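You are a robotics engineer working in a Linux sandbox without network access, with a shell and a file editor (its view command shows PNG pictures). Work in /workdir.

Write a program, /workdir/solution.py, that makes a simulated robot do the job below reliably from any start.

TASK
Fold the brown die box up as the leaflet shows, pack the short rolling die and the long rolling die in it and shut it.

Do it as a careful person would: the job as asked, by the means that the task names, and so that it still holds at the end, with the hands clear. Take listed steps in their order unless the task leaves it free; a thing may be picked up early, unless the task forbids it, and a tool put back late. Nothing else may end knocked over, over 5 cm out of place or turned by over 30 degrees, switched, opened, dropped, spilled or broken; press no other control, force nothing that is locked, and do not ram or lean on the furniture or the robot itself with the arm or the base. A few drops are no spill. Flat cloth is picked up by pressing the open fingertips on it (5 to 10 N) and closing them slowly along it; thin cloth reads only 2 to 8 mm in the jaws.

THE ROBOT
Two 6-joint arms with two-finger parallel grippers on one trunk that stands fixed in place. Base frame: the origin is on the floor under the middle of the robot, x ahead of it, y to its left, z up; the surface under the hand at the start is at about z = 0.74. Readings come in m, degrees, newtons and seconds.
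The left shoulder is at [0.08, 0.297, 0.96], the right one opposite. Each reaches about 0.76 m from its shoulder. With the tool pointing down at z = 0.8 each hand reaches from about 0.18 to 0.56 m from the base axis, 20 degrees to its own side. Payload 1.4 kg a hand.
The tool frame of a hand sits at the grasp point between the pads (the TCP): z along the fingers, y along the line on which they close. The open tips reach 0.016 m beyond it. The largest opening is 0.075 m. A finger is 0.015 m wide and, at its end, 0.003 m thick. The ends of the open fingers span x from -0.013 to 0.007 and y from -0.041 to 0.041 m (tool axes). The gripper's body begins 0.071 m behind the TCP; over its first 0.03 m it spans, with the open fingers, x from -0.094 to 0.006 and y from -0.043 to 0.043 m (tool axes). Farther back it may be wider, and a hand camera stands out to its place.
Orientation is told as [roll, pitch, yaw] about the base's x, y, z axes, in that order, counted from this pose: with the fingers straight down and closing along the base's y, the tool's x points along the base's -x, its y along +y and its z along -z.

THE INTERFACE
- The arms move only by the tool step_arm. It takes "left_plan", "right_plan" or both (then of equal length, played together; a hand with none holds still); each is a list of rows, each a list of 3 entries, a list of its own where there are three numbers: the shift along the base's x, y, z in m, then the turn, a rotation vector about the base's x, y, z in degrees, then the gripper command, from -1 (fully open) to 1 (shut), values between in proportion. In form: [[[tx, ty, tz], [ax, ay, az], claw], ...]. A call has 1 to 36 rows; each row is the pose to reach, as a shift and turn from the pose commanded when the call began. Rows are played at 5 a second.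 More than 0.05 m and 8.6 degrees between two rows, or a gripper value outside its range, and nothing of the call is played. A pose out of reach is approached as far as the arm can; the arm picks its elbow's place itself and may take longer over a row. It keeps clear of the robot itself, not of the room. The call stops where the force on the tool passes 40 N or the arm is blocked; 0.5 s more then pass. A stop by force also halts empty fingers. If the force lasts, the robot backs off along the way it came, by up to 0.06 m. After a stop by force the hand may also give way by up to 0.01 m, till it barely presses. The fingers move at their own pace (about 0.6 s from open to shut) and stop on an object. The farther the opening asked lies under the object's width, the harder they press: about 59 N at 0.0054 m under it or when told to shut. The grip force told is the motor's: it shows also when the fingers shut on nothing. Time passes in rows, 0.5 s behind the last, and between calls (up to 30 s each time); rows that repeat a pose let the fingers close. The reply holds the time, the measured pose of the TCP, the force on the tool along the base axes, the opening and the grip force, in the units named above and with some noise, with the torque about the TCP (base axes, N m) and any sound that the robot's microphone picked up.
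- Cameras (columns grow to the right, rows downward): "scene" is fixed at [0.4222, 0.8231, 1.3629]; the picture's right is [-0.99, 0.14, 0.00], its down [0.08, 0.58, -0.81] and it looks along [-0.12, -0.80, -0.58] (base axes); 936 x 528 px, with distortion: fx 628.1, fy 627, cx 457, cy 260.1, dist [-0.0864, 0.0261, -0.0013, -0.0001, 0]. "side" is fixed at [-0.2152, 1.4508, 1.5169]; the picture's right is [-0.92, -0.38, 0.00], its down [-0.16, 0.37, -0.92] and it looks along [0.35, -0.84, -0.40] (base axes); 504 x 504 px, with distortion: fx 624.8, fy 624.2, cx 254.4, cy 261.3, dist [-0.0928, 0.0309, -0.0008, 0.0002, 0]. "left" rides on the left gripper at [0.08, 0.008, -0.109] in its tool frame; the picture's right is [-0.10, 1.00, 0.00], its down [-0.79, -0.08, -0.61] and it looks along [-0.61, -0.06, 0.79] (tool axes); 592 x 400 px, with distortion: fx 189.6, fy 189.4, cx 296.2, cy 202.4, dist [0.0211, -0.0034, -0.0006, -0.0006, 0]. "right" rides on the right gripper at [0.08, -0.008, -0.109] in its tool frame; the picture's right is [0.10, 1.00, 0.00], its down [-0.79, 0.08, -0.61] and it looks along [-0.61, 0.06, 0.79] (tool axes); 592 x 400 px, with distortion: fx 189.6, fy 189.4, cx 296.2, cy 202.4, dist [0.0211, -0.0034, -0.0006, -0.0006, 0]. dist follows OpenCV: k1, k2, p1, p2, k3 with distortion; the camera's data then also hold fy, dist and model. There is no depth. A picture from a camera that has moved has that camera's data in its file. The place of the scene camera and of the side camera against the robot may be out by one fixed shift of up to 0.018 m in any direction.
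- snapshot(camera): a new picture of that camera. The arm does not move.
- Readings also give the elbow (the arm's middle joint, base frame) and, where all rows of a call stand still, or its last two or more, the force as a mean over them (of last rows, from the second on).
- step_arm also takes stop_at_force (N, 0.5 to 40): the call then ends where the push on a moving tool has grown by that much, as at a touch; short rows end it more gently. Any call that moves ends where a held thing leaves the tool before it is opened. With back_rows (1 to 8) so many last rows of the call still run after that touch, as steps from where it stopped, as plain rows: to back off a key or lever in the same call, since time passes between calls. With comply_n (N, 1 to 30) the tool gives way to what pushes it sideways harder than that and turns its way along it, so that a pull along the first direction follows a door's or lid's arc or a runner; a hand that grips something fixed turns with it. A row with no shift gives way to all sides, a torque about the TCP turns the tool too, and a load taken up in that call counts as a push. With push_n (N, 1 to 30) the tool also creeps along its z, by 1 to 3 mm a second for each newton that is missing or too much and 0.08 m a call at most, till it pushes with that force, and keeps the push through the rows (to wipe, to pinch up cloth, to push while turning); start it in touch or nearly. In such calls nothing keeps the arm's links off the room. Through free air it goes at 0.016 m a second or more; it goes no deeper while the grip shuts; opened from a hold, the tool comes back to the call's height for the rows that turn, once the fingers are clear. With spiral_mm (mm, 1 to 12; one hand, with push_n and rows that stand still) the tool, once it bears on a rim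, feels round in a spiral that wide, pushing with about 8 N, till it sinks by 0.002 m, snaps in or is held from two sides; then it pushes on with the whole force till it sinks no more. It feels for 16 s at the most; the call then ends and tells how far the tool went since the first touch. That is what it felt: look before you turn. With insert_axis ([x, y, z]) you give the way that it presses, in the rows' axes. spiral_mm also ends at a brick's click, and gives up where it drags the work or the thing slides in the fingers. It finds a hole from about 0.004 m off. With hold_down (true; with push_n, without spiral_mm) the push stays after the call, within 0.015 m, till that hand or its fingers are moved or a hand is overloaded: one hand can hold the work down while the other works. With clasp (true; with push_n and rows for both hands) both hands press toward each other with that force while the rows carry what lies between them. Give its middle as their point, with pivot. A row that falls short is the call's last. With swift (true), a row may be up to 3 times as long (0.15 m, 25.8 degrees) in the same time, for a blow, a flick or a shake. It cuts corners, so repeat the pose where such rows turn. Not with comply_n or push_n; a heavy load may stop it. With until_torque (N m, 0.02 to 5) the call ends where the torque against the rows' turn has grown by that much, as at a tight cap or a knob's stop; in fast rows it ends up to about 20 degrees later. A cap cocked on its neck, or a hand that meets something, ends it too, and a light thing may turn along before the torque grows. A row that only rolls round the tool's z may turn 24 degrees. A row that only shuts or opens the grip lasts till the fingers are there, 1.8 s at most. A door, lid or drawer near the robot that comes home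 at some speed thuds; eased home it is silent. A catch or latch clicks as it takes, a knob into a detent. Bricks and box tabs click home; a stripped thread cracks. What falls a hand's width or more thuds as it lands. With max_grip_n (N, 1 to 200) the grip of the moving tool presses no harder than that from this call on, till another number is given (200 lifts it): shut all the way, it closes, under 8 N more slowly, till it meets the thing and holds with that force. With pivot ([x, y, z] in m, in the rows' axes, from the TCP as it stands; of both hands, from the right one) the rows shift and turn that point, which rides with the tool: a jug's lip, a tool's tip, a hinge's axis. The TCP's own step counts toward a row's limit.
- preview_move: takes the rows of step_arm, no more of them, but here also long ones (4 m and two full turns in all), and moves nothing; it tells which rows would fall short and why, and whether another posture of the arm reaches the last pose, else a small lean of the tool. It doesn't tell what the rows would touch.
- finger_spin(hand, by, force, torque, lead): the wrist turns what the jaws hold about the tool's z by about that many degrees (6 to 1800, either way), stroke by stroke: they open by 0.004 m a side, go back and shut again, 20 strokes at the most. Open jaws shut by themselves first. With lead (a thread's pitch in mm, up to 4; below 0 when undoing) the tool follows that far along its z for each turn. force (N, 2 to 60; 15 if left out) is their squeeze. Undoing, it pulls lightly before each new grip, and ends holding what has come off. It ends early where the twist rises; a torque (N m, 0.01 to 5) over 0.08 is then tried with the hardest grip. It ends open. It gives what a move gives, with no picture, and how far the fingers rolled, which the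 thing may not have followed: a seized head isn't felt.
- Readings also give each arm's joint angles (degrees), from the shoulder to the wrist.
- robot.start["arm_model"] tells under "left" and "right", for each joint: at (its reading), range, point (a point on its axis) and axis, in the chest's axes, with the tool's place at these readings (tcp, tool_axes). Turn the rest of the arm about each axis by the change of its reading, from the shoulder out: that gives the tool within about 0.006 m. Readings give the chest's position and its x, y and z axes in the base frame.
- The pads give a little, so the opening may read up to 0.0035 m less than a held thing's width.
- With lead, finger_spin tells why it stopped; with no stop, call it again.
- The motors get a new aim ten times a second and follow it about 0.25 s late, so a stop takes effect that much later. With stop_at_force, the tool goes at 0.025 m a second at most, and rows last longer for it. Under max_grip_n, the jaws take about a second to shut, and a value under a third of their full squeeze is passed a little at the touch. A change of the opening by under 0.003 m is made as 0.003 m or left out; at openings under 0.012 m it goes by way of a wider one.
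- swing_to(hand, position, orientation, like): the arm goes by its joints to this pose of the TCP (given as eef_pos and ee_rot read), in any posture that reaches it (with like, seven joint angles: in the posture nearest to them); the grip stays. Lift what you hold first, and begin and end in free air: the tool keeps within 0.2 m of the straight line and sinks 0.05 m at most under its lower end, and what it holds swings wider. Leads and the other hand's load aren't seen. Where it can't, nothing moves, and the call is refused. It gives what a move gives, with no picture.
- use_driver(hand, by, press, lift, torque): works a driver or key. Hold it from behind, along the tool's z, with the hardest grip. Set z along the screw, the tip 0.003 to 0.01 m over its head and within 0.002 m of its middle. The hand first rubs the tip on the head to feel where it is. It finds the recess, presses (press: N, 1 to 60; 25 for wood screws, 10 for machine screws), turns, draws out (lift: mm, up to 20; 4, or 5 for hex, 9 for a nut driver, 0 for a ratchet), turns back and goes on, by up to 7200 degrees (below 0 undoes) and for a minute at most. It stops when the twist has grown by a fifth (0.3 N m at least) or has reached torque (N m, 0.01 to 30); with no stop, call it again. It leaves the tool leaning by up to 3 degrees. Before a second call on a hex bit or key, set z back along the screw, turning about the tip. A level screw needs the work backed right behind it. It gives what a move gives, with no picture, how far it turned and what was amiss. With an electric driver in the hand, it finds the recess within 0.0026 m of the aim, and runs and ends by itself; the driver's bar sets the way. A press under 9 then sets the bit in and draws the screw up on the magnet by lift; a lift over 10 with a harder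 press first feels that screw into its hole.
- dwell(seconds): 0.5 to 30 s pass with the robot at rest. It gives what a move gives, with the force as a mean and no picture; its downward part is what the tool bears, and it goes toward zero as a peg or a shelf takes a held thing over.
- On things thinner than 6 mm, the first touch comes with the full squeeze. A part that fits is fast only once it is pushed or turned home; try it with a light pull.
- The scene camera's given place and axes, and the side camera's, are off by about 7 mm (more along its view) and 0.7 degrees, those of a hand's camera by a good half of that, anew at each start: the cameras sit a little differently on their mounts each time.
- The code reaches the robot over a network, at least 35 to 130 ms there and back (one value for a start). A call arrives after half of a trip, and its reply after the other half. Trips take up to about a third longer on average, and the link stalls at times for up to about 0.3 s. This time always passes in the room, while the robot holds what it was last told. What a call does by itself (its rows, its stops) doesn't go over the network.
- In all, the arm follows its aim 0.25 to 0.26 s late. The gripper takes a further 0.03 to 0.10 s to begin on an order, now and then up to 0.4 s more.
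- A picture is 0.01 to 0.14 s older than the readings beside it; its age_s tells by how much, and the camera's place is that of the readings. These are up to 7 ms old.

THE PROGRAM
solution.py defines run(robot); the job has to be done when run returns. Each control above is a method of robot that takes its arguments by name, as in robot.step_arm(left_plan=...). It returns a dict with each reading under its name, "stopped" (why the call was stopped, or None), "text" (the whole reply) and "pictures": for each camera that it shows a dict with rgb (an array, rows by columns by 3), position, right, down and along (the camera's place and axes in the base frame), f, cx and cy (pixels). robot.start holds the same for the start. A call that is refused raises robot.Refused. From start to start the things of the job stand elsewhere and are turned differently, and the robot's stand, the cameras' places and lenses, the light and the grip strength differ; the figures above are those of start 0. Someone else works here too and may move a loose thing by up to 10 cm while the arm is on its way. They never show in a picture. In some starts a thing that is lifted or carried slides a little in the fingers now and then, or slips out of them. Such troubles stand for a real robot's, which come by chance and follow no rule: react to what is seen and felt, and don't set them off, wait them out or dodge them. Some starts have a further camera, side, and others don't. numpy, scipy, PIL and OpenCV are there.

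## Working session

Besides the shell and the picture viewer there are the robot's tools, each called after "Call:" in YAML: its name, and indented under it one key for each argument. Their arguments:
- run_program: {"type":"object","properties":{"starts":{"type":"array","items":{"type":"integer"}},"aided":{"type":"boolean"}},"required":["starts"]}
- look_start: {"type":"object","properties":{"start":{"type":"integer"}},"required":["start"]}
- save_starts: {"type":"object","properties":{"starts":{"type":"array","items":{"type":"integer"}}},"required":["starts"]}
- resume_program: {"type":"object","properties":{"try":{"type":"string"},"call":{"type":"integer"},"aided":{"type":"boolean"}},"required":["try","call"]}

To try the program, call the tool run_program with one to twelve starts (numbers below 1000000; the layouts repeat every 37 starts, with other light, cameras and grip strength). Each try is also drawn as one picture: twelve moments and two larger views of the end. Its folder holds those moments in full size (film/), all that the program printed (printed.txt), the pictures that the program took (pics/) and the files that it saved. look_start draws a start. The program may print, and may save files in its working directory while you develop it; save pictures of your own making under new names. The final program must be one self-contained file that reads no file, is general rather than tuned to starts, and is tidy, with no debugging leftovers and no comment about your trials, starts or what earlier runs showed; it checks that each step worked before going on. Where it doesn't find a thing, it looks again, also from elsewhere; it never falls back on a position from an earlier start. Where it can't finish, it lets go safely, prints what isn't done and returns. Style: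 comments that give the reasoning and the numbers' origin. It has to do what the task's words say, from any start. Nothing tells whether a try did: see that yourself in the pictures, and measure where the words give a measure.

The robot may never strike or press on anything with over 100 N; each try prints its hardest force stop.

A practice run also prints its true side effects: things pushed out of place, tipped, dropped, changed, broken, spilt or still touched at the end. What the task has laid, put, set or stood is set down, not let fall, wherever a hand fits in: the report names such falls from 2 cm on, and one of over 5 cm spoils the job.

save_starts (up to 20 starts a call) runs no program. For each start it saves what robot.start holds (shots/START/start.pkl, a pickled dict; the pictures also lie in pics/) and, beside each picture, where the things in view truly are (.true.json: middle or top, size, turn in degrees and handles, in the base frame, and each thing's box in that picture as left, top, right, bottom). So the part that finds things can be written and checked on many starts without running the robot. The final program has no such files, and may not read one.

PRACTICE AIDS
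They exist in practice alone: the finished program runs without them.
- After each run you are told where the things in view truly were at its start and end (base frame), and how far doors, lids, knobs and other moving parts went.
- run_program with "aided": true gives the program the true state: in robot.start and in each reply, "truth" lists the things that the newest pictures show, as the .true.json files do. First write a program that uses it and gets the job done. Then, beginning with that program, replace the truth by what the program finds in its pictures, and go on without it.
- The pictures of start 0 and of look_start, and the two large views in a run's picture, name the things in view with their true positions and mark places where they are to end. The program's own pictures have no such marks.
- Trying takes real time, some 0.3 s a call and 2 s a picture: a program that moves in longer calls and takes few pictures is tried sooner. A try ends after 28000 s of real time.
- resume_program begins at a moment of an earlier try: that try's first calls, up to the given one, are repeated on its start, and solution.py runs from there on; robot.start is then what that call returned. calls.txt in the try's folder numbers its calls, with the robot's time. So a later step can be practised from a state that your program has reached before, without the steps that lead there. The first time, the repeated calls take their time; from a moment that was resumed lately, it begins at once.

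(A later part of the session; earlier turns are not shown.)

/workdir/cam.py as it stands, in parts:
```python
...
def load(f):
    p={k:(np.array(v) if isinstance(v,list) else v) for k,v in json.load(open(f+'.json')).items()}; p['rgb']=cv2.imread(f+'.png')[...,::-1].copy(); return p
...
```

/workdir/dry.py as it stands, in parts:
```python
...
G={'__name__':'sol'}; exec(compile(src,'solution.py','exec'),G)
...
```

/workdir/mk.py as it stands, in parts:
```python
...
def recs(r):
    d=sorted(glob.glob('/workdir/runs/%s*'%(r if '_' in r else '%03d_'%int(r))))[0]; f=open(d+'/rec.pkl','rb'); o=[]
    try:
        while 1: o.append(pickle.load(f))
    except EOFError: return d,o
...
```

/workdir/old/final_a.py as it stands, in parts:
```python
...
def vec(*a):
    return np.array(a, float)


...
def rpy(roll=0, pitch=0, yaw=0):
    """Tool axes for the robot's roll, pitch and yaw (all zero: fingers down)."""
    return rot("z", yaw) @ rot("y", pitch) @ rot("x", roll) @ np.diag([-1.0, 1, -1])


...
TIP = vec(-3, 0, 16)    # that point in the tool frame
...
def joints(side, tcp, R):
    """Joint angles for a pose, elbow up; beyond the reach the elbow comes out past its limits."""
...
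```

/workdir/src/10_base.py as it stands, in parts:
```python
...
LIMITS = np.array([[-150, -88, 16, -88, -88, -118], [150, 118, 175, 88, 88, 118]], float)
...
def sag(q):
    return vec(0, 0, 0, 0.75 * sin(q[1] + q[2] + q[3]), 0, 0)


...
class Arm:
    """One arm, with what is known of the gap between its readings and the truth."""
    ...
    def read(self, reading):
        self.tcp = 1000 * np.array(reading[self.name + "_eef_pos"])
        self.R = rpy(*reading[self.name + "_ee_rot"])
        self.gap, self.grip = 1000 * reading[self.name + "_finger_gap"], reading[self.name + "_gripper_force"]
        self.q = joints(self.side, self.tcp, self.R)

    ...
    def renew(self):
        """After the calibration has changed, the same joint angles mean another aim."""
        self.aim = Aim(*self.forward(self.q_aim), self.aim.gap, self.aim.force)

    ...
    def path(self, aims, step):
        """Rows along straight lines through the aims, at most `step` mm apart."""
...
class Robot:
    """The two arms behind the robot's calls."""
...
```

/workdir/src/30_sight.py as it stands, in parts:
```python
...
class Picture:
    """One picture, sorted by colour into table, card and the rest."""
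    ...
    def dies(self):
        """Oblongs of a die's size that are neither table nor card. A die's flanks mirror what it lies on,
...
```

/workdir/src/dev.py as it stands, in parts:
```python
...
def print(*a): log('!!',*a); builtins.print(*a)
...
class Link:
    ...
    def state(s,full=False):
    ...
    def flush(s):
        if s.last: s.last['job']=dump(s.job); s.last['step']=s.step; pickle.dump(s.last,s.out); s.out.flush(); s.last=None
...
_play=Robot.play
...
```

```bash
cd /workdir; ls runs/062_start110 runs/062_start110/pics | head -20; tail -n 150 runs/062_start110/calls.txt | head -110 | cut -c1-200 | paste - - - - | sed 's/\t/ | /g'
```

```text
runs/062_start110:
calls.txt
film
film.png
pics
printed.txt
solution.py

runs/062_start110/pics:
000_left.json
000_left.png
000_right.json
000_right.png
000_scene.json
000_scene.png
000_side.json
000_side.png
002_left.json
002_left.png
003_right.json
315 742.5 s snapshot | 316 742.6 s snapshot | 317 747.1 s step_arm | 318 752.8 s step_arm
319 752.9 s snapshot | 320 753.0 s snapshot | 321 756.5 s step_arm | 322 761.1 s step_arm
323 766.6 s dwell | 324 769.6 s step_arm | 325 769.6 s snapshot | 326 769.7 s snapshot
327 774.3 s step_arm | 328 779.3 s step_arm | 329 779.4 s snapshot | 330 779.4 s snapshot
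331 782.8 s step_arm | 332 787.1 s step_arm | 333 790.1 s step_arm | 334 797.6 s dwell
335 802.0 s step_arm | 336 804.2 s step_arm | 337 804.2 s snapshot | 338 804.3 s snapshot
339 808.7 s step_arm | 340 811.7 s step_arm | 341 815.7 s step_arm | 342 818.2 s step_arm
343 818.3 s snapshot | 344 819.3 s step_arm | 345 822.2 s step_arm | 346 823.4 s step_arm
347 825.6 s step_arm | 348 830.1 s step_arm | 349 830.2 s snapshot | 350 830.3 s snapshot
351 831.8 s step_arm | 352 833.4 s step_arm | 353 835.1 s step_arm | 354 836.5 s swing_to
355 837.7 s step_arm | 356 838.5 s step_arm | 357 839.4 s step_arm | 358 841.0 s step_arm
359 841.9 s step_arm | 360 842.8 s swing_to | 361 843.9 s step_arm | 362 844.7 s step_arm
363 847.2 s step_arm | 364 847.3 s snapshot | 365 850.1 s step_arm | 366 850.1 s snapshot
367 850.2 s snapshot | 368 850.3 s snapshot | 369 853.3 s step_arm | 370 853.4 s snapshot
371 856.4 s step_arm | 372 860.2 s step_arm | 373 860.3 s snapshot | 374 863.3 s step_arm
375 864.9 s step_arm | 376 864.9 s snapshot | 377 866.5 s step_arm | 378 868.0 s step_arm
379 868.1 s snapshot | 380 869.9 s step_arm | 381 873.6 s step_arm | 382 873.7 s snapshot
383 877.3 s step_arm | 384 880.9 s step_arm | 385 881.0 s snapshot | 386 884.6 s step_arm
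387 885.5 s step_arm | 388 887.1 s step_arm | 389 888.1 s step_arm | 390 889.5 s step_arm
391 890.4 s step_arm | 392 891.4 s step_arm | 393 893.0 s step_arm | 394 893.9 s step_arm
395 895.3 s step_arm | 396 896.0 s step_arm | 397 898.6 s step_arm | 398 898.7 s snapshot
399 901.5 s step_arm | 400 901.5 s snapshot | 401 901.6 s snapshot | 402 901.6 s snapshot
403 904.7 s step_arm | 404 904.8 s snapshot | 405 907.7 s step_arm | 406 910.7 s step_arm
407 910.8 s snapshot | 408 913.8 s step_arm | 409 915.4 s step_arm | 410 915.4 s snapshot
411 917.0 s step_arm | 412 918.5 s step_arm | 413 918.6 s snapshot | 414 920.2 s step_arm
415 923.8 s step_arm | 416 923.8 s snapshot | 417 927.4 s step_arm | 418 931.0 s step_arm
419 931.0 s snapshot | 420 934.6 s step_arm | 421 935.6 s step_arm | 422 937.2 s step_arm
423 938.1 s step_arm | 424 939.5 s step_arm |  | 
```

View /workdir/runs/062_start110/film.png

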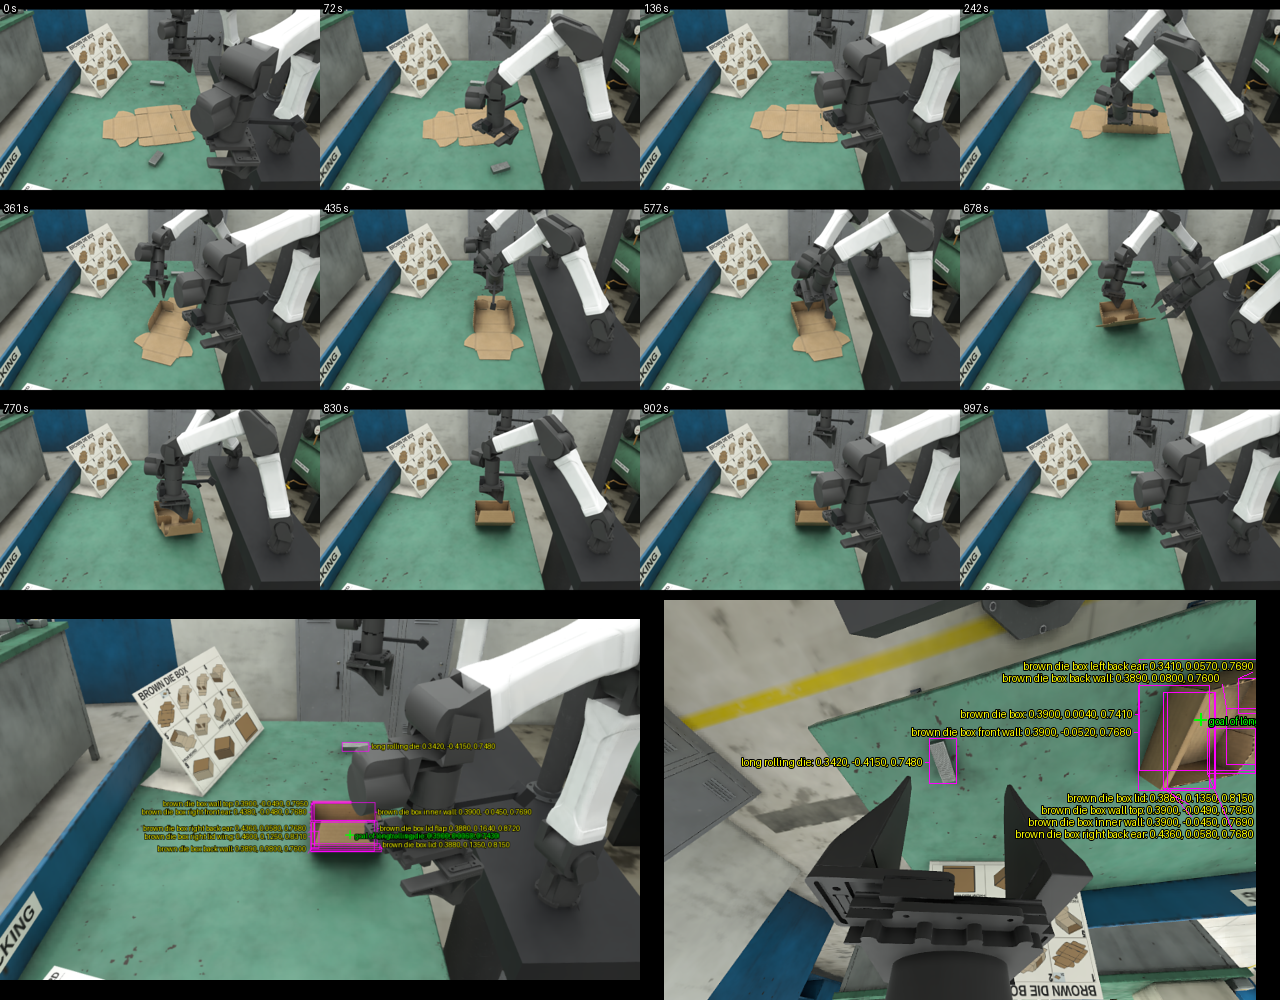

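```bash
cd /workdir && cat mos.py | head -20; grep -l "holds 0.0 mm, not 28" runs/0[45]*/log.txt | while read f; do echo "== $f"; grep -B5 "holds 0.0 mm, not 28" $f | cut -c1-170; done | tail -90
```

```text
import sys,cv2,numpy as np
S=sys.argv[1:]; rows=[]
for s in S:
    t=[cv2.resize(cv2.imread('shots/%s/pics/000_%s.png'%(s,c)),(120,80),interpolation=cv2.INTER_AREA) for c in('left','right','scene')]
    r=np.hstack(t); cv2.putText(r,s,(2,12),0,.4,(0,255,255),1); rows.append(r)
while len(rows)%4: rows.append(0*rows[0])
cv2.imwrite('v/a.png',np.vstack([np.hstack(rows[i:i+4]) for i in range(0,len(rows),4)]))
# 1 move the short die aside t=35
20 travel:2 
   die short +1,+3 +0 L64
22 travel:2 short=540,232,0,-89,0
23 clamp:3 l2,3,-4 short=541,237,0,-89,0
!! Could not move the short die aside: the left hand holds 0.0 mm, not 28.
== runs/047_start6/log.txt
   die long  +1,+2 +0 L89
33 travel:2 
34 clamp:3 g27.7 
35 pick:20 long=570,-170,0,84,0 row 3 (right hand): the held thing left the tool
36 pick:20 r0,0,4 
!! Could not move the long die aside: the right hand holds 0.0 mm, not 28.
== runs/051_start17/log.txt
33 travel:2 
34 clamp:3 g27.8 
35 pick:25 r5,2,-4 g27.8 long=265,-206,27,5,2
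36 travel:2 r-1,18,3 long=339,-329,0,10,0 row 9 (right hand): the held thing left the tool
37 travel:2 
!! Could not move the long die aside: the right hand holds 0.0 mm, not 28.
== runs/051_start28/log.txt
293 travel:2 
294 travel:2 
   die long  -6,-1 -1 L82
296 travel:2 r-2,0,-4 long=407,-459,0,1,0
297 clamp:3 long=425,-476,0,1,0
!! Could not pack the long die: the right hand holds 0.0 mm, not 28.
== runs/053_start7/log.txt
   die short +1,+3 +0 L61
22 travel:2 
23 clamp:3 g27.6 
24 pick:25 l4,-1,3 short=388,253,0,-77,0 row 3 (left hand): the held thing left the tool
25 pick:25 
!! Could not move the short die aside: the left hand holds 0.0 mm, not 28.
== runs/054_start12/log.txt
337 travel:2 
339 travel:2 
   die long  +2,+3 +0 L78
343 travel:2 r0,1,-4 long=345,-441,0,0,0
344 clamp:3 r-4,0,-4 long=337,-465,0,0,0
!! Could not pack the long die: the right hand holds 0.0 mm, not 28.
== runs/054_start6/log.txt
22 travel:2 
23 clamp:3 g27.7 
24 pick:25 l-10,-2,-17 g27.7 short=620,408,12,34,3
25 travel:2 l155,-40,9 short=599,401,0,34,0 row 5 (left hand): the held thing left the tool
26 travel:2 
!! Could not move the short die aside: the left hand holds 0.0 mm, not 28.
== runs/054_start8/log.txt
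328 travel:2 
329 travel:2 r-3,-1,-5 
   die long  -1,-5 -1 L75
331 travel:2 r-2,2,-5 long=382,-456,0,1,0
332 clamp:3 r-4,0,-2 long=386,-460,0,0,0
!! Could not pack the long die: the right hand holds 0.0 mm, not 28.
== runs/054_start9/log.txt
   die short +1,-7 -1 L63
25 travel:2 
26 clamp:3 g27.6 short=248,87,0,52,0
27 pick:25 short=248,88,0,50,0 row 3 (left hand): the held thing left the tool
28 pick:25 
!! Could not move the short die aside: the left hand holds 0.0 mm, not 28.
== runs/055_start55/log.txt
# 1 move the short die aside t=35
20 travel:2 
   die short -1,+0 +0 L64
22 travel:2 short=546,221,0,-87,0
23 clamp:3 
!! Could not move the short die aside: the left hand holds 0.0 mm, not 28.
== runs/055_start59/log.txt
325 clamp:3 r-4,2,-3 g27.8 
326 pick:25 r0,1,-4 g27.8 long=353,-419,30,0,1
327 travel:2 r-16,-268,1 long=361,-298,0,86,0 row 9 (right hand): the held thing left the tool
328 travel:2 r0,1,5 
   look 301/23 x+3 y+3
!! Could not pack the long die: the right hand holds 0.0 mm, not 28.
== runs/055_start64/log.txt
30 travel:2 
31 travel:2 
   die long  +1,-3 -1 L75
33 travel:2 long=474,-245,0,-31,0
34 clamp:3 long=481,-219,0,-29,0
!! Could not move the long die aside: the right hand holds 0.0 mm, not 28.
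== runs/055_start67/log.txt
325 travel:2 
326 travel:2 
   die long  -4,-2 -1 L77
328 travel:2 long=314,-367,0,-1,0
329 clamp:3 r-4,2,-4 long=309,-358,0,-1,0
!! Could not pack the long die: the right hand holds 0.0 mm, not 28.
```

```bash
cd /workdir && cat dry.py; python3 - <<'E'
import mk,glob,pickle,numpy as np
Z=[]
for d in sorted(glob.glob('runs/05[345]*')):
    _,o=mk.recs(d[5:]); j=pickle.loads(o[-1]['job']); Z+=[np.r_[a['zero'],a['shift']] for a in j['arms']]
Z=np.array(Z); print(len(Z),Z.std(0).round(1),Z.min(0).round(1),Z.max(0).round(1))
E
```

```text
"""dry run of solution.py on an ideal robot: reach, row limits, arm-to-arm (c) and leaflet (L) clearance; a: aims instead of commands"""
import numpy as np,pickle,os,sys,copy
from geo import truth
src=open('solution.py').read(); S=[int(a) for a in sys.argv[1:] if a.isdigit()] or [22]; V='v' in sys.argv; CL=30 if 'a' in sys.argv else 22; DATA={n:(truth(n),pickle.load(open('shots/%d/start.pkl'%n,'rb'))) for n in S}
os.makedirs('/tmp/dry',exist_ok=True); os.chdir('/tmp/dry')
G={'__name__':'sol'}; exec(compile(src,'solution.py','exec'),G)
from scipy.spatial.transform import Rotation as Ro
def seg(a,b,r,n): return [(*(np.array(a)+t*(np.array(b)-a)),r) for t in np.linspace(0,1,n)]
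def hand(gap):
    s=seg([-44,0,-166],[-44,0,-110],33,4)+seg([80,0,-109],[80,0,-109],22,1)+seg([0,0,-140],[70,0,-115],8,5)
    for x in (-79,-55,-33,-9): s+=seg([x,-30,-86],[x,30,-86],17,4)
    for f in (-1,1):
        for d,x0,t in ((3,-9,3),(12,-17,5),(25,-28,7),(38,-38,10),(50,-49,14),(65,-65,19)): s+=seg([2-t/4,f*(gap+t)/2,16-d],[x0,f*(gap+t)/2,16-d],t/2+1,2+d//10)
    return np.array(s)
def spheres(side,p,R,gap):
    q=G['joints'](side,p,R); pts,ax=G['chain'](side,q)[:2]; h=hand(gap); h[:,:3]=h[:,:3]@R.T+p
    return np.vstack([h,seg(pts[1],pts[2],38,8),seg(pts[2],pts[3],35,9),seg(pts[3],pts[4],36,4),seg(pts[4],pts[4]+68*ax[4],32,4)]),q
def body(S): S=np.vstack([S[:-25],S[-17:]]); return min((np.hypot(S[:,0]+60,S[:,1])-S[:,3]-45).min(),(np.hypot(np.maximum(S[:,0]-160,0),np.maximum(S[:,2]-855,0))-S[:,3]-15).min())
def part(k,n): return 'wrist' if k<4 else 'cam' if k<10 else 'body' if k<26 else 'finger' if k<n-25 else 'upper' if k<n-17 else 'fore' if k<n-8 else 'link' if k<n-4 else 'motor'
import json
LEAF=json.load(open('/workdir/leaflets.json'))
def leaflet(S):
    f=G['Frame'](*LEAF[str(n%37)]); u,v,z=f.local(S[:,:3]).T; t=np.clip(((v+96)*.34+z*.94),0,282)
    return (np.sqrt(np.maximum(abs(u)-210,0)**2+(v+96-.34*t)**2+(z-.94*t)**2)-S[:,3]).min()
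class Fake:
    class Refused(Exception): pass
    def __init__(s):
        s.th=copy.deepcopy(th0); s.t=0; s.c={h:[np.array(st0[h+'_eef_pos'])*1000,G['rpy'](*st0[h+'_ee_rot']),75] for h in('left','right')}
        if G['STATE']:
            n,s.th,arms,_,_=pickle.loads(G['STATE'][0][1])
            for d in pickle.loads(arms)['arms']: s.c[d['name']]=[*d['command'][:2],max(d['aim'][2],0)]
        s.start=s.reply()
    def setbox(s,f): s.th['brown die box']={**s.th['brown die box'],'centre':[f.p[0]/1000,f.p[1]/1000,.741],'yaw':f.yaw-90}
    def reply(s,text=''):
        r=dict(stopped=None,text=text,truth=list(s.th.values()),pictures=st0['pictures'],t=s.t)
        for h,(p,R,g) in s.c.items():
            r[h+'_eef_pos']=p/1000; r[h+'_ee_rot']=Ro.from_matrix(R@np.diag([-1.,1,-1])).as_euler('xyz',degrees=True); r[h+'_finger_gap']=g/1000; r[h+'_wrist_force']=np.zeros(3); r[h+'_gripper_force']=0; r[h+'_joint angles']=[0]*7
        return r
    def step_arm(s,**k):
        c0=dict(s.c); plans={h:k[h+'_plan'] for h in s.c if h+'_plan' in k}; cl=1e9; mg=1e9; low=1e9; lf=1e9
        for i in range(len(list(plans.values())[0])):
            for h,pl in plans.items():
                t,a,g=pl[i]; n=[c0[h][0]+np.array(t)*1000,G['turn'](a)@c0[h][1],37.5*(1-g)]
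                if np.linalg.norm(n[0]-s.c[h][0])>50 or np.linalg.norm(G['rotvec'](n[1]@s.c[h][1].T))>8.6: print('ROW TOO LONG',i,h,np.linalg.norm(n[0]-s.c[h][0]),np.linalg.norm(G['rotvec'](n[1]@s.c[h][1].T)))
                s.c[h]=n
            (A,qa),(B,qb)=spheres(1,*s.c['left']),spheres(-1,*s.c['right'])
            D=np.linalg.norm(A[:,None,:3]-B[None,:,:3],axis=2)-A[:,None,3]-B[None,:,3]
            if D.min()<cl: cl=D.min(); who='/'.join(part(k,len(A)) for k in np.unravel_index(D.argmin(),D.shape))+'@%d'%i
            for S in A,B:
                d=body(S)
                if d<cl: cl=d; who='BODY'
            lf=min(lf,leaflet(A),leaflet(B))
            for h,q in(('left',qa),('right',qb)):
                if h in plans: mg=min(mg,(q-G['LIMITS'][0]).min(),(G['LIMITS'][1]-q).min())
        s.t+=.2*(i+1)+.6; return {**s.reply('clear %d margin %d %s T%d L%d'%(cl,mg,who,s.t,lf)),**({'heard':'click click'} if k.get('max_grip_n')==8 else {})}
    def dwell(s,seconds): s.t+=seconds; return s.reply()
    def snapshot(s,camera): return s.reply()
    def patch(s,G,L,j):
        H,P=G['Handling'],G['Preparing']
        H.look=lambda *a,**k:0; P.follow=lambda *a:0; H.check_grip=staticmethod(lambda *a:0); G['Robot'].strive=lambda s,*m,**k:(s.move(*[(x[0],x[1]._replace(force=x[1].force+3*x[2])) for x in m],step=6),[0,0])[1]
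        ex=G['expect']; G['expect']=lambda c,m: ex(c or 'reach' not in str(m),m)
        def survey(s,views):
            ps=[G['Picture'](st0['pictures'][c]) for c in('left','right','scene')]
            if s.box is None: s.box=G['Box'](*(L.box().state[k] for k in('x','y','yaw')))
            s.eyes.take=lambda arm=None: ps[2]; s.eyes.sight=lambda *a: True; s.eyes.calibrate=lambda: s.box; s.find_blank=lambda: (s.withdraw(*s.arms),ps)[1]
            try: G['_survey'](s,views)
            except G['Trouble'] as e:
                if 'clearly' not in str(e): raise
            for p in ps: p.dies=lambda: [G['Die'](t['centre'][0]*1000,t['centre'][1]*1000,t['yaw'],64 if 'short' in n else 80) for n,t in L.th.items() if 'rolling' in n]
            return ps
        P.survey=survey
        rel=H.release
        def release(s):
            if s.holder is not None and s.holder.aim.force[2]>-15: s.holder.gap=3
            rel(s)
        H.release=release
import re
for n in S:
    th0,st0=DATA[n]; G={'__name__':'sol'}; exec(compile(src,'solution.py','exec'),G); G['FAILS']=0
    if 'a' in sys.argv: G['STIFFNESS']=G['STIFFNESS']*1e4
    G['run'](Fake()); o=[]; T=''
    for l in open('log.txt'):
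        m=re.search(r'clear (-?\d+) margin (-?\d+) (\S+) (T\d+) L(-?\d+)',l)
        if m: T=m[4]
        if m and(V or int(m[1])<CL or int(m[2])<3 or int(m[5])<20): o.append(step+' '+l.split()[1]+(' c%s %s'%(m[1],m[3]) if V or int(m[1])<CL else '')+(' m'+m[2] if V or int(m[2])<3 else '')+(' L'+m[5] if V or int(m[5])<20 else ''))
        elif l[0]=='#': step=l.split()[1]
        elif l[:2]=='!!' or 'place' in l and len(S)>1: o.append(l.strip()[l.find('place') if 'place' in l else 0:])
    print(n,T,' | '.join(o))
72 [ 0.5  0.4  0.5  2.3  1.3  1.9 10.7  3.   3.3] [ -1.   -1.9  -0.2  -7.6  -3.3  -4.5 -35.3  -7.7 -10.2] [ 1.3  0.3  2.1  4.4  3.2  4.  19.9  6.4  6.4]
```

```bash
cd /workdir && python3 mk.py && cat > /tmp/mg.py <<'E'
import re,sys
s=open('/workdir/dry.py').read()
s=s.replace("if h in plans: mg=min(mg,(q-G['LIMITS'][0]).min(),(G['LIMITS'][1]-q).min())","if h in plans:\n                    mm=np.minimum(q-G['LIMITS'][0],G['LIMITS'][1]-q)\n                    if mm.min()<mg: mg=mm.min(); jj=h[0]+str(mm.argmin()+1)+'_'+str(i)")
s=s.replace("%(cl,mg,who,s.t,lf)","%(cl,mg,jj,s.t,lf)").replace("int(m[1])<CL","0").replace("int(m[2])<3","int(m[2])<9").replace("' m'+m[2]","' m'+m[2]+m[3]").replace("int(m[5])<20","0")
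sys.path.insert(0,'/workdir'); exec(s)
E
python3 /tmp/mg.py 1003 a | sed 's/ | /\n/g' | grep -v "travel:2 m[4-8]" | paste - - - - -
```

```text
(no output)
```

```bash
cd /workdir && python3 /tmp/mg.py 1003 a | sed 's/ | /\n/g' | paste - - - - - | cut -c1-200; python3 dry.py 1003 a v | sed 's/ | /\n/g' | wc -l; python3 /tmp/mg.py 1003 a | head -c 600
```

```text
1003 T829 0 travel:2 m7l4_0	3 travel:2 m8l4_15	17 travel:2 m7l4_21	18 travel:2 m6l4_1	
222
1003 T829 0 travel:2 m7l4_0 | 3 travel:2 m8l4_15 | 17 travel:2 m7l4_21 | 18 travel:2 m6l4_1
```

```bash
cd /workdir && python3 - <<'E'
import numpy as np
G={'__name__':'x'}; exec(open('old/final_a.py').read(),G); globals().update({k:v for k,v in G.items() if k[0]!='_'})
for lean in (-10,0,10):
  for side,p in ((-1,(405,-10,830)),(-1,(405,-10,810)),(-1,(335,-400,816)),(-1,(335,-400,746)),(1,(365,22,830))):
    R=rpy(0,-lean); print(lean,side,p,joints(side,vec(*p)-R@TIP,R).round(1))
E
tail -n 75 runs/062_start108/calls.txt | awk '{printf "%s %s %s | ",$1,$2,substr($4,1,4)}'; ls runs/062_start108/pics | tail -24 | grep png | paste -s
```

```text
-10 -1 (405, -10, 830) [34.8 69.6 28.8 89.8  5.7 34.4]
-10 -1 (405, -10, 810) [34.8 68.9 34.7 84.6  5.7 34.4]
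-10 -1 (335, -400, 816) [-16.1  30.7 102.9  56.   -2.8 -15.8]
-10 -1 (335, -400, 746) [-16.1  39.7 106.9  43.   -2.8 -15.8]
-10 1 (365, 22, 830) [-36.4  52.9  60.9  74.3  -5.9 -36. ]
0 -1 (405, -10, 830) [36.9 53.6 57.1 69.3  0.  36.9]
0 -1 (405, -10, 810) [36.9 54.5 60.  65.5  0.  36.9]
0 -1 (335, -400, 816) [-17.6  21.6 114.   44.4   0.  -17.6]
0 -1 (335, -400, 746) [-17.6  31.5 118.8  29.8   0.  -17.6]
0 1 (365, 22, 830) [-38.8  43.1  75.9  61.    0.  -38.8]
10 -1 (405, -10, 830) [39.3 43.8 73.9 54.5 -6.3 38.9]
10 -1 (405, -10, 810) [39.3 45.1 76.3 50.8 -6.3 38.9]
10 -1 (335, -400, 816) [-19.4  13.1 124.8  32.7   3.3 -19.1]
10 -1 (335, -400, 746) [-19.4  24.3 130.1  16.2   3.3 -19.1]
10 1 (365, 22, 830) [-41.5  35.2  88.4  48.9   6.6 -41.1]
342 836.9 step | 343 837.0 snap | 344 841.6 step | 345 844.0 step | 346 844.1 snap | 347 845.1 step | 348 848.1 step | 349 849.3 step | 350 850.3 step | 351 851.9 step | 352 852.9 step | 353 854.3 step | 354 855.1 step | 355 857.7 step | 356 859.1 step | 357 860.4 step | 358 863.8 step | 359 864.5 step | 360 866.3 step | 361 868.1 step | 362 868.9 step | 363 871.3 step | 364 871.4 snap | 365 872.4 step | 366 875.9 step | 367 877.1 step | 368 878.1 step | 369 879.7 step | 370 880.7 step | 371 882.1 step | 372 882.9 step | 373 885.5 step | 374 886.9 step | 375 888.1 step | 376 891.5 step | 377 892.3 step | 378 894.1 step | 379 895.9 step | 380 896.7 step | 381 899.1 step | 382 899.2 snap | 383 900.2 step | 384 903.2 step | 385 904.4 step | 386 905.4 step | 387 907.0 step | 388 908.0 step | 389 909.4 step | 390 910.2 step | 391 912.8 step | 392 914.2 step | 393 915.5 step | 394 918.7 step | 395 919.5 step | 396 921.4 step | 397 923.2 step | 398 924.0 step | 399 926.5 step | 400 926.5 snap | 401 927.6 step | 402 931.0 step | 403 932.2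 step | 404 933.2 step | 405 934.8 step | 406 935.8 step | 407 937.2 step | 408 938.0 step | 409 940.6 step | 410 942.0 step | 411 943.3 step | 412 946.5 step | 413 947.2 step | 414 949.0 step | 415 950.8 step | 416 951.6 step | 347_left.png	348_scene.png	355_left.png	356_scene.png	361_left.png	366_left.png	367_scene.png	374_left.png	377_right.png	396_right.png	414_right.png	433_right.png
```

```bash
cd /workdir && python3 - <<'E'
import json,numpy as np,glob
G={'__name__':'x'}; exec(open('old/final_a.py').read(),G); globals().update({k:v for k,v in G.items() if k[0]!='_'})
d='runs/062_start108/pics/'
j=json.load(open(d+'377_right.json')); print(j.keys())
import cv2
cv2.imwrite('v/a.png',np.hstack([cv2.imread(d+n) for n in('377_right.png','396_right.png')]))
print(json.dumps(j)[:900])
E
sed -n 340,352p runs/062_start108/calls.txt
```

```text
dict_keys(['position', 'right', 'down', 'along', 'f', 'cx', 'cy', 'fy', 'dist', 'model', 'age_s'])
{"position": [0.2737, -0.4213, 0.941], "right": [-0.0824, 0.9929, 0.0864], "down": [0.8648, 0.0282, 0.5014], "along": [0.4953, 0.116, -0.8609], "f": 189.6, "cx": 296.2, "cy": 202.4, "fy": 189.4, "dist": [0.0211, -0.0034, -0.0006, -0.0006, 0], "model": "radial", "age_s": 0.049}
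340 834.1 s step_arm
341 834.9 s step_arm
342 836.9 s step_arm
343 837.0 s snapshot
344 841.6 s step_arm
345 844.0 s step_arm
346 844.1 s snapshot
347 845.1 s step_arm
348 848.1 s step_arm
349 849.3 s step_arm
350 850.3 s step_arm
351 851.9 s step_arm
352 852.9 s step_arm
```

View /workdir/v/a.png

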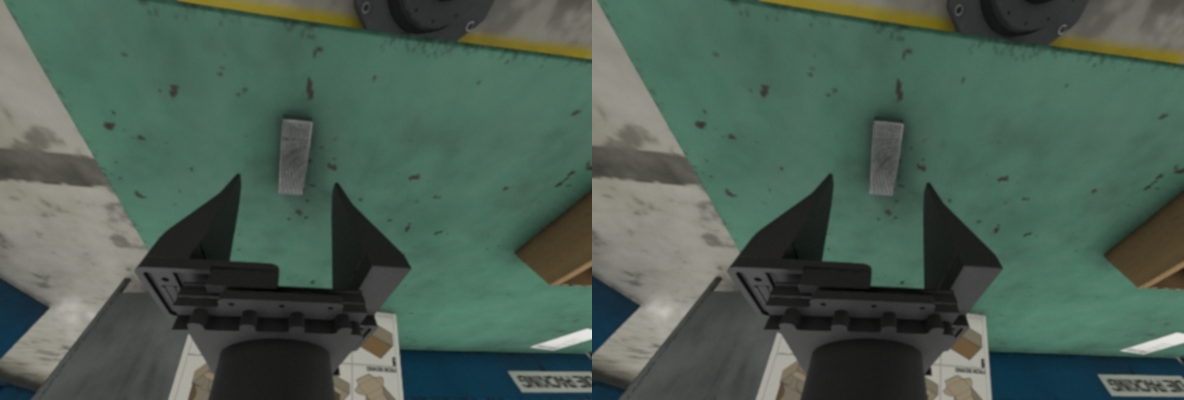

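```bash
cd /workdir && python3 - <<'E'
s=open('dry.py').read()
s=s.replace("        H,P=G['Handling'],G['Preparing']\n","""        H,P=G['Handling'],G['Preparing']
        for a in sys.argv:
            if a[:2]=='z=':
                for arm in j.arms:
                    arm.zero=np.array([0,0,0,*map(float,a[2:].split(','))])*[1,1,1,1,arm.side,arm.side]; home=G['joints'](arm.side,G['vec'](350,250*arm.side,900),G['rpy']())
                    arm.shift=G['chain'](arm.side,home)[2]-G['chain'](arm.side,home+arm.zero)[2]; arm.renew()
""").replace("G['FAILS']=0","G['FAILS']=40 if any(a[:2]=='z=' for a in sys.argv) else 0").replace("os.makedirs('/tmp/dry',exist_ok=True); os.chdir('/tmp/dry')","D='/tmp/dry%d'%os.getpid(); os.makedirs(D,exist_ok=True); os.chdir(D)")
open('dry.py','w').write(s)
E
cat > zz.sh <<'E'
for z in 9,0,0 -9,0,0 9,5,6 9,-5,-6 -9,5,-6 -9,-5,6; do (python3 dry.py ${1:-1003} z=$z 2>&1 | sed 's/ | /\n/g' | grep '!!\| m-\|Error' | sort -u | paste -s | sed "s/^/$z: /" | cut -c1-420) & done; wait
E
sh zz.sh
```

```text
9,-5,-6: !! Could not move the long die aside: the right hand does not reach [ 250. -248.  788.].
-9,5,-6: !! Could not raise and lock the front wall: the right hand does not reach [384. -88. 786.].
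-9,-5,6: !! Could not raise and lock the front wall: the right hand does not reach [384. -88. 786.].	1003 T635 !! Could not fold in the near front ear: the right hand does not reach [474. -28. 814.].
-9,0,0: !! Could not raise and lock the front wall: the right hand does not reach [384. -88. 786.].	1003 T635 !! Could not fold in the near front ear: the right hand does not reach [475. -31. 823.].
9,5,6: 
9,0,0: 
```

```bash
cd /workdir && cat > e7.py <<'E'
_inv=Arm.inverse; SEEN={}
def play(s,rows,**k):
    for a,aims in rows.items():
        for i,aim in enumerate(aims):
            q=joints(a.side,aim.p-a.shift-a.nudge-aim.R@TIP,aim.R); q=q-a.zero-sag(q); m=np.minimum(q-LIMITS[0],LIMITS[1]-q); t=caller()
            if m.min()<min(3,SEEN.get(t,(99,))[0]): SEEN[t]=(m.min(),a.name,i,len(aims),q.round().astype(int).tolist())
    s.link.flush(); _play(s,rows,**k)
Robot.play=play
_c=caller
def caller():
    f=sys._getframe(2); o=[]
    while f and len(o)<2:
        if f.f_code.co_name not in('call','send','play','<lambda>','move','wait','take','strive','work','run','look','locate','approach','step','travel','clamp','press'): o.append(f.f_code.co_name+':'+str(f.f_lineno-f.f_code.co_firstlineno))
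        f=f.f_back
    return '<'.join(o)
LIMITS0=LIMITS.copy()
def inverse(self,aim,margin=0): return _inv(self,aim,margin if margin else -40)
Arm.inverse=inverse
_run=run
def run(r):
    _run(r)
    for k,v in SEEN.items(): builtins.print('  ',k,round(v[0]),*v[1:])
E
python3 mk.py e7.py; for z in -9,0,0 9,0,0 -7,-4,5; do echo $z; python3 dry.py 1003 z=$z 2>&1 | grep "^   "; done; python3 - <<'E'
import pickle
s=pickle.load(open('/workdir/shots/1003/start.pkl','rb')); print([j['range'] for j in s['arm_model']['right']['joints']] if 'joints' in s['arm_model']['right'] else s['arm_model']['right'])
E
```

```text
-9,0,0
   release:7<release:2 -2 right 8 9 [26, 75, 19, 90, 25, -61]
   lift:2<curl_front:39 -3 right 14 15 [36, 68, 45, 91, -18, 38]
   raise_back:23<<module>:85 2 left 7 8 [7, 21, 81, 86, -28, 8]
   pack:19<<module>:85 1 right 19 20 [34, 64, 39, 87, 0, 34]
   pack:21<<module>:85 3 right 0 10 [34, 64, 40, 85, 0, 34]
   shut:17<<module>:85 2 left 14 15 [7, 21, 81, 86, -28, 8]
9,0,0
-7,-4,5
   lift:2<curl_front:39 0 right 14 15 [37, 66, 48, 88, -22, 44]
{'at': [28.37, 11.1, 0.0, 89.12, 79.09, 89.39, 28.38], 'range': [[-148.0, 173.0], [-88.0, 118.0], [0.0, 0.0], [2.0, 175.0], [-88.0, 88.0], [2.0, 178.0], [-118.0, 118.0]], 'point': [[0.06, -0.3, -0.0409], [0.0776, -0.2905, 0.0], [0.0776, -0.2905, 0.0], [0.1223, -0.2663, 0.2591], [0.3438, -0.1467, 0.2746], [0.3794, -0.1275, 0.2011], [0.3448, -0.1457, 0.1654]], 'axis': [[0.0, 0.0, 1.0], [-0.4752, 0.8799, 0.0], [0.0, 0.0, 0.0], [-0.4752, 0.8799, 0.0], [-0.4752, 0.8799, 0.0], [-0.8798, -0.4752, -0.0121], [0.0055, 0.0152, -0.9999]], 'slides': [False, False, False, False, False, False, False], 'tcp': [0.3015, -0.1438, 0.0341], 'tool_axes': [[-1.0, 0.0001, -0.0055], [0.0, 0.9999, 0.0151], [0.0055, 0.0152, -0.9999]]}
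```

```bash
cd /workdir && cat > dd.py <<'E'
import json,numpy as np,glob,sys,cv2,re
G={'__name__':'x'}; exec('\n\n'.join(open(f).read() for f in sorted(glob.glob('src/[0-9]*.py'))),G); globals().update({k:v for k,v in G.items() if k[0]!='_'})
def pic(f):
    d=json.load(open(f)); d['rgb']=cv2.imread(f[:-4]+'png')[...,::-1]; return Picture(d)
if __name__=='__main__':
  for f in sorted(glob.glob('runs/%s/pics/*.json'%sys.argv[1]))[4:int(sys.argv[2])]:
    print(f.split('/')[-1][:-5],*['(%d,%d L%d)'%(d.state['x'],d.state['y'],d.state['length']) for d in pic(f).dies()],end=' | ')
E
python3 dd.py 062_start105 18; echo; grep -h "   dies " runs/05[345]*/log.txt | awk '{print $2,$5,$6,$9}' | paste -s
```

```text
002_left (208,399 L61) | 004_right (346,-39 L81) | 005_scene (332,-32 L75) (218,398 L78) | 007_left | 010_left | 012_left | 016_right (327,-17 L81) | 019_right | 021_right (329,-22 L81) | 024_scene (332,-32 L75) (218,398 L78) | 027_right (328,-21 L83) | 043_left (199,405 L62) | 056_left (308,88 L66) | 057_right | 
short L61 long L77	short L64 long L80	short L63 long L82	short L63 long L78	short L63 long L77	short L63 long L79	short L63 long L78	short L61 long L77	short L61 long L79	short L68 long L90	short L61 long L75	short L64 long L74	short L61 long L77	short L64 long L80	short L60 long L77	short L62 long L78	short L61 long L78	short L62 long L78	short L63 long L77	short L63 long L78	short L61 long L78	short L68 long L89	short L63 long L75	short L63 long L81	short L62 long L78	short L64 long L82	short L64 long L79	short L61 long L83	short L62 long L78	short L64 long L76	short L60 long L78	short L61 long L75	short L63 long L77	short L69 long L78	short L63 long L78
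```

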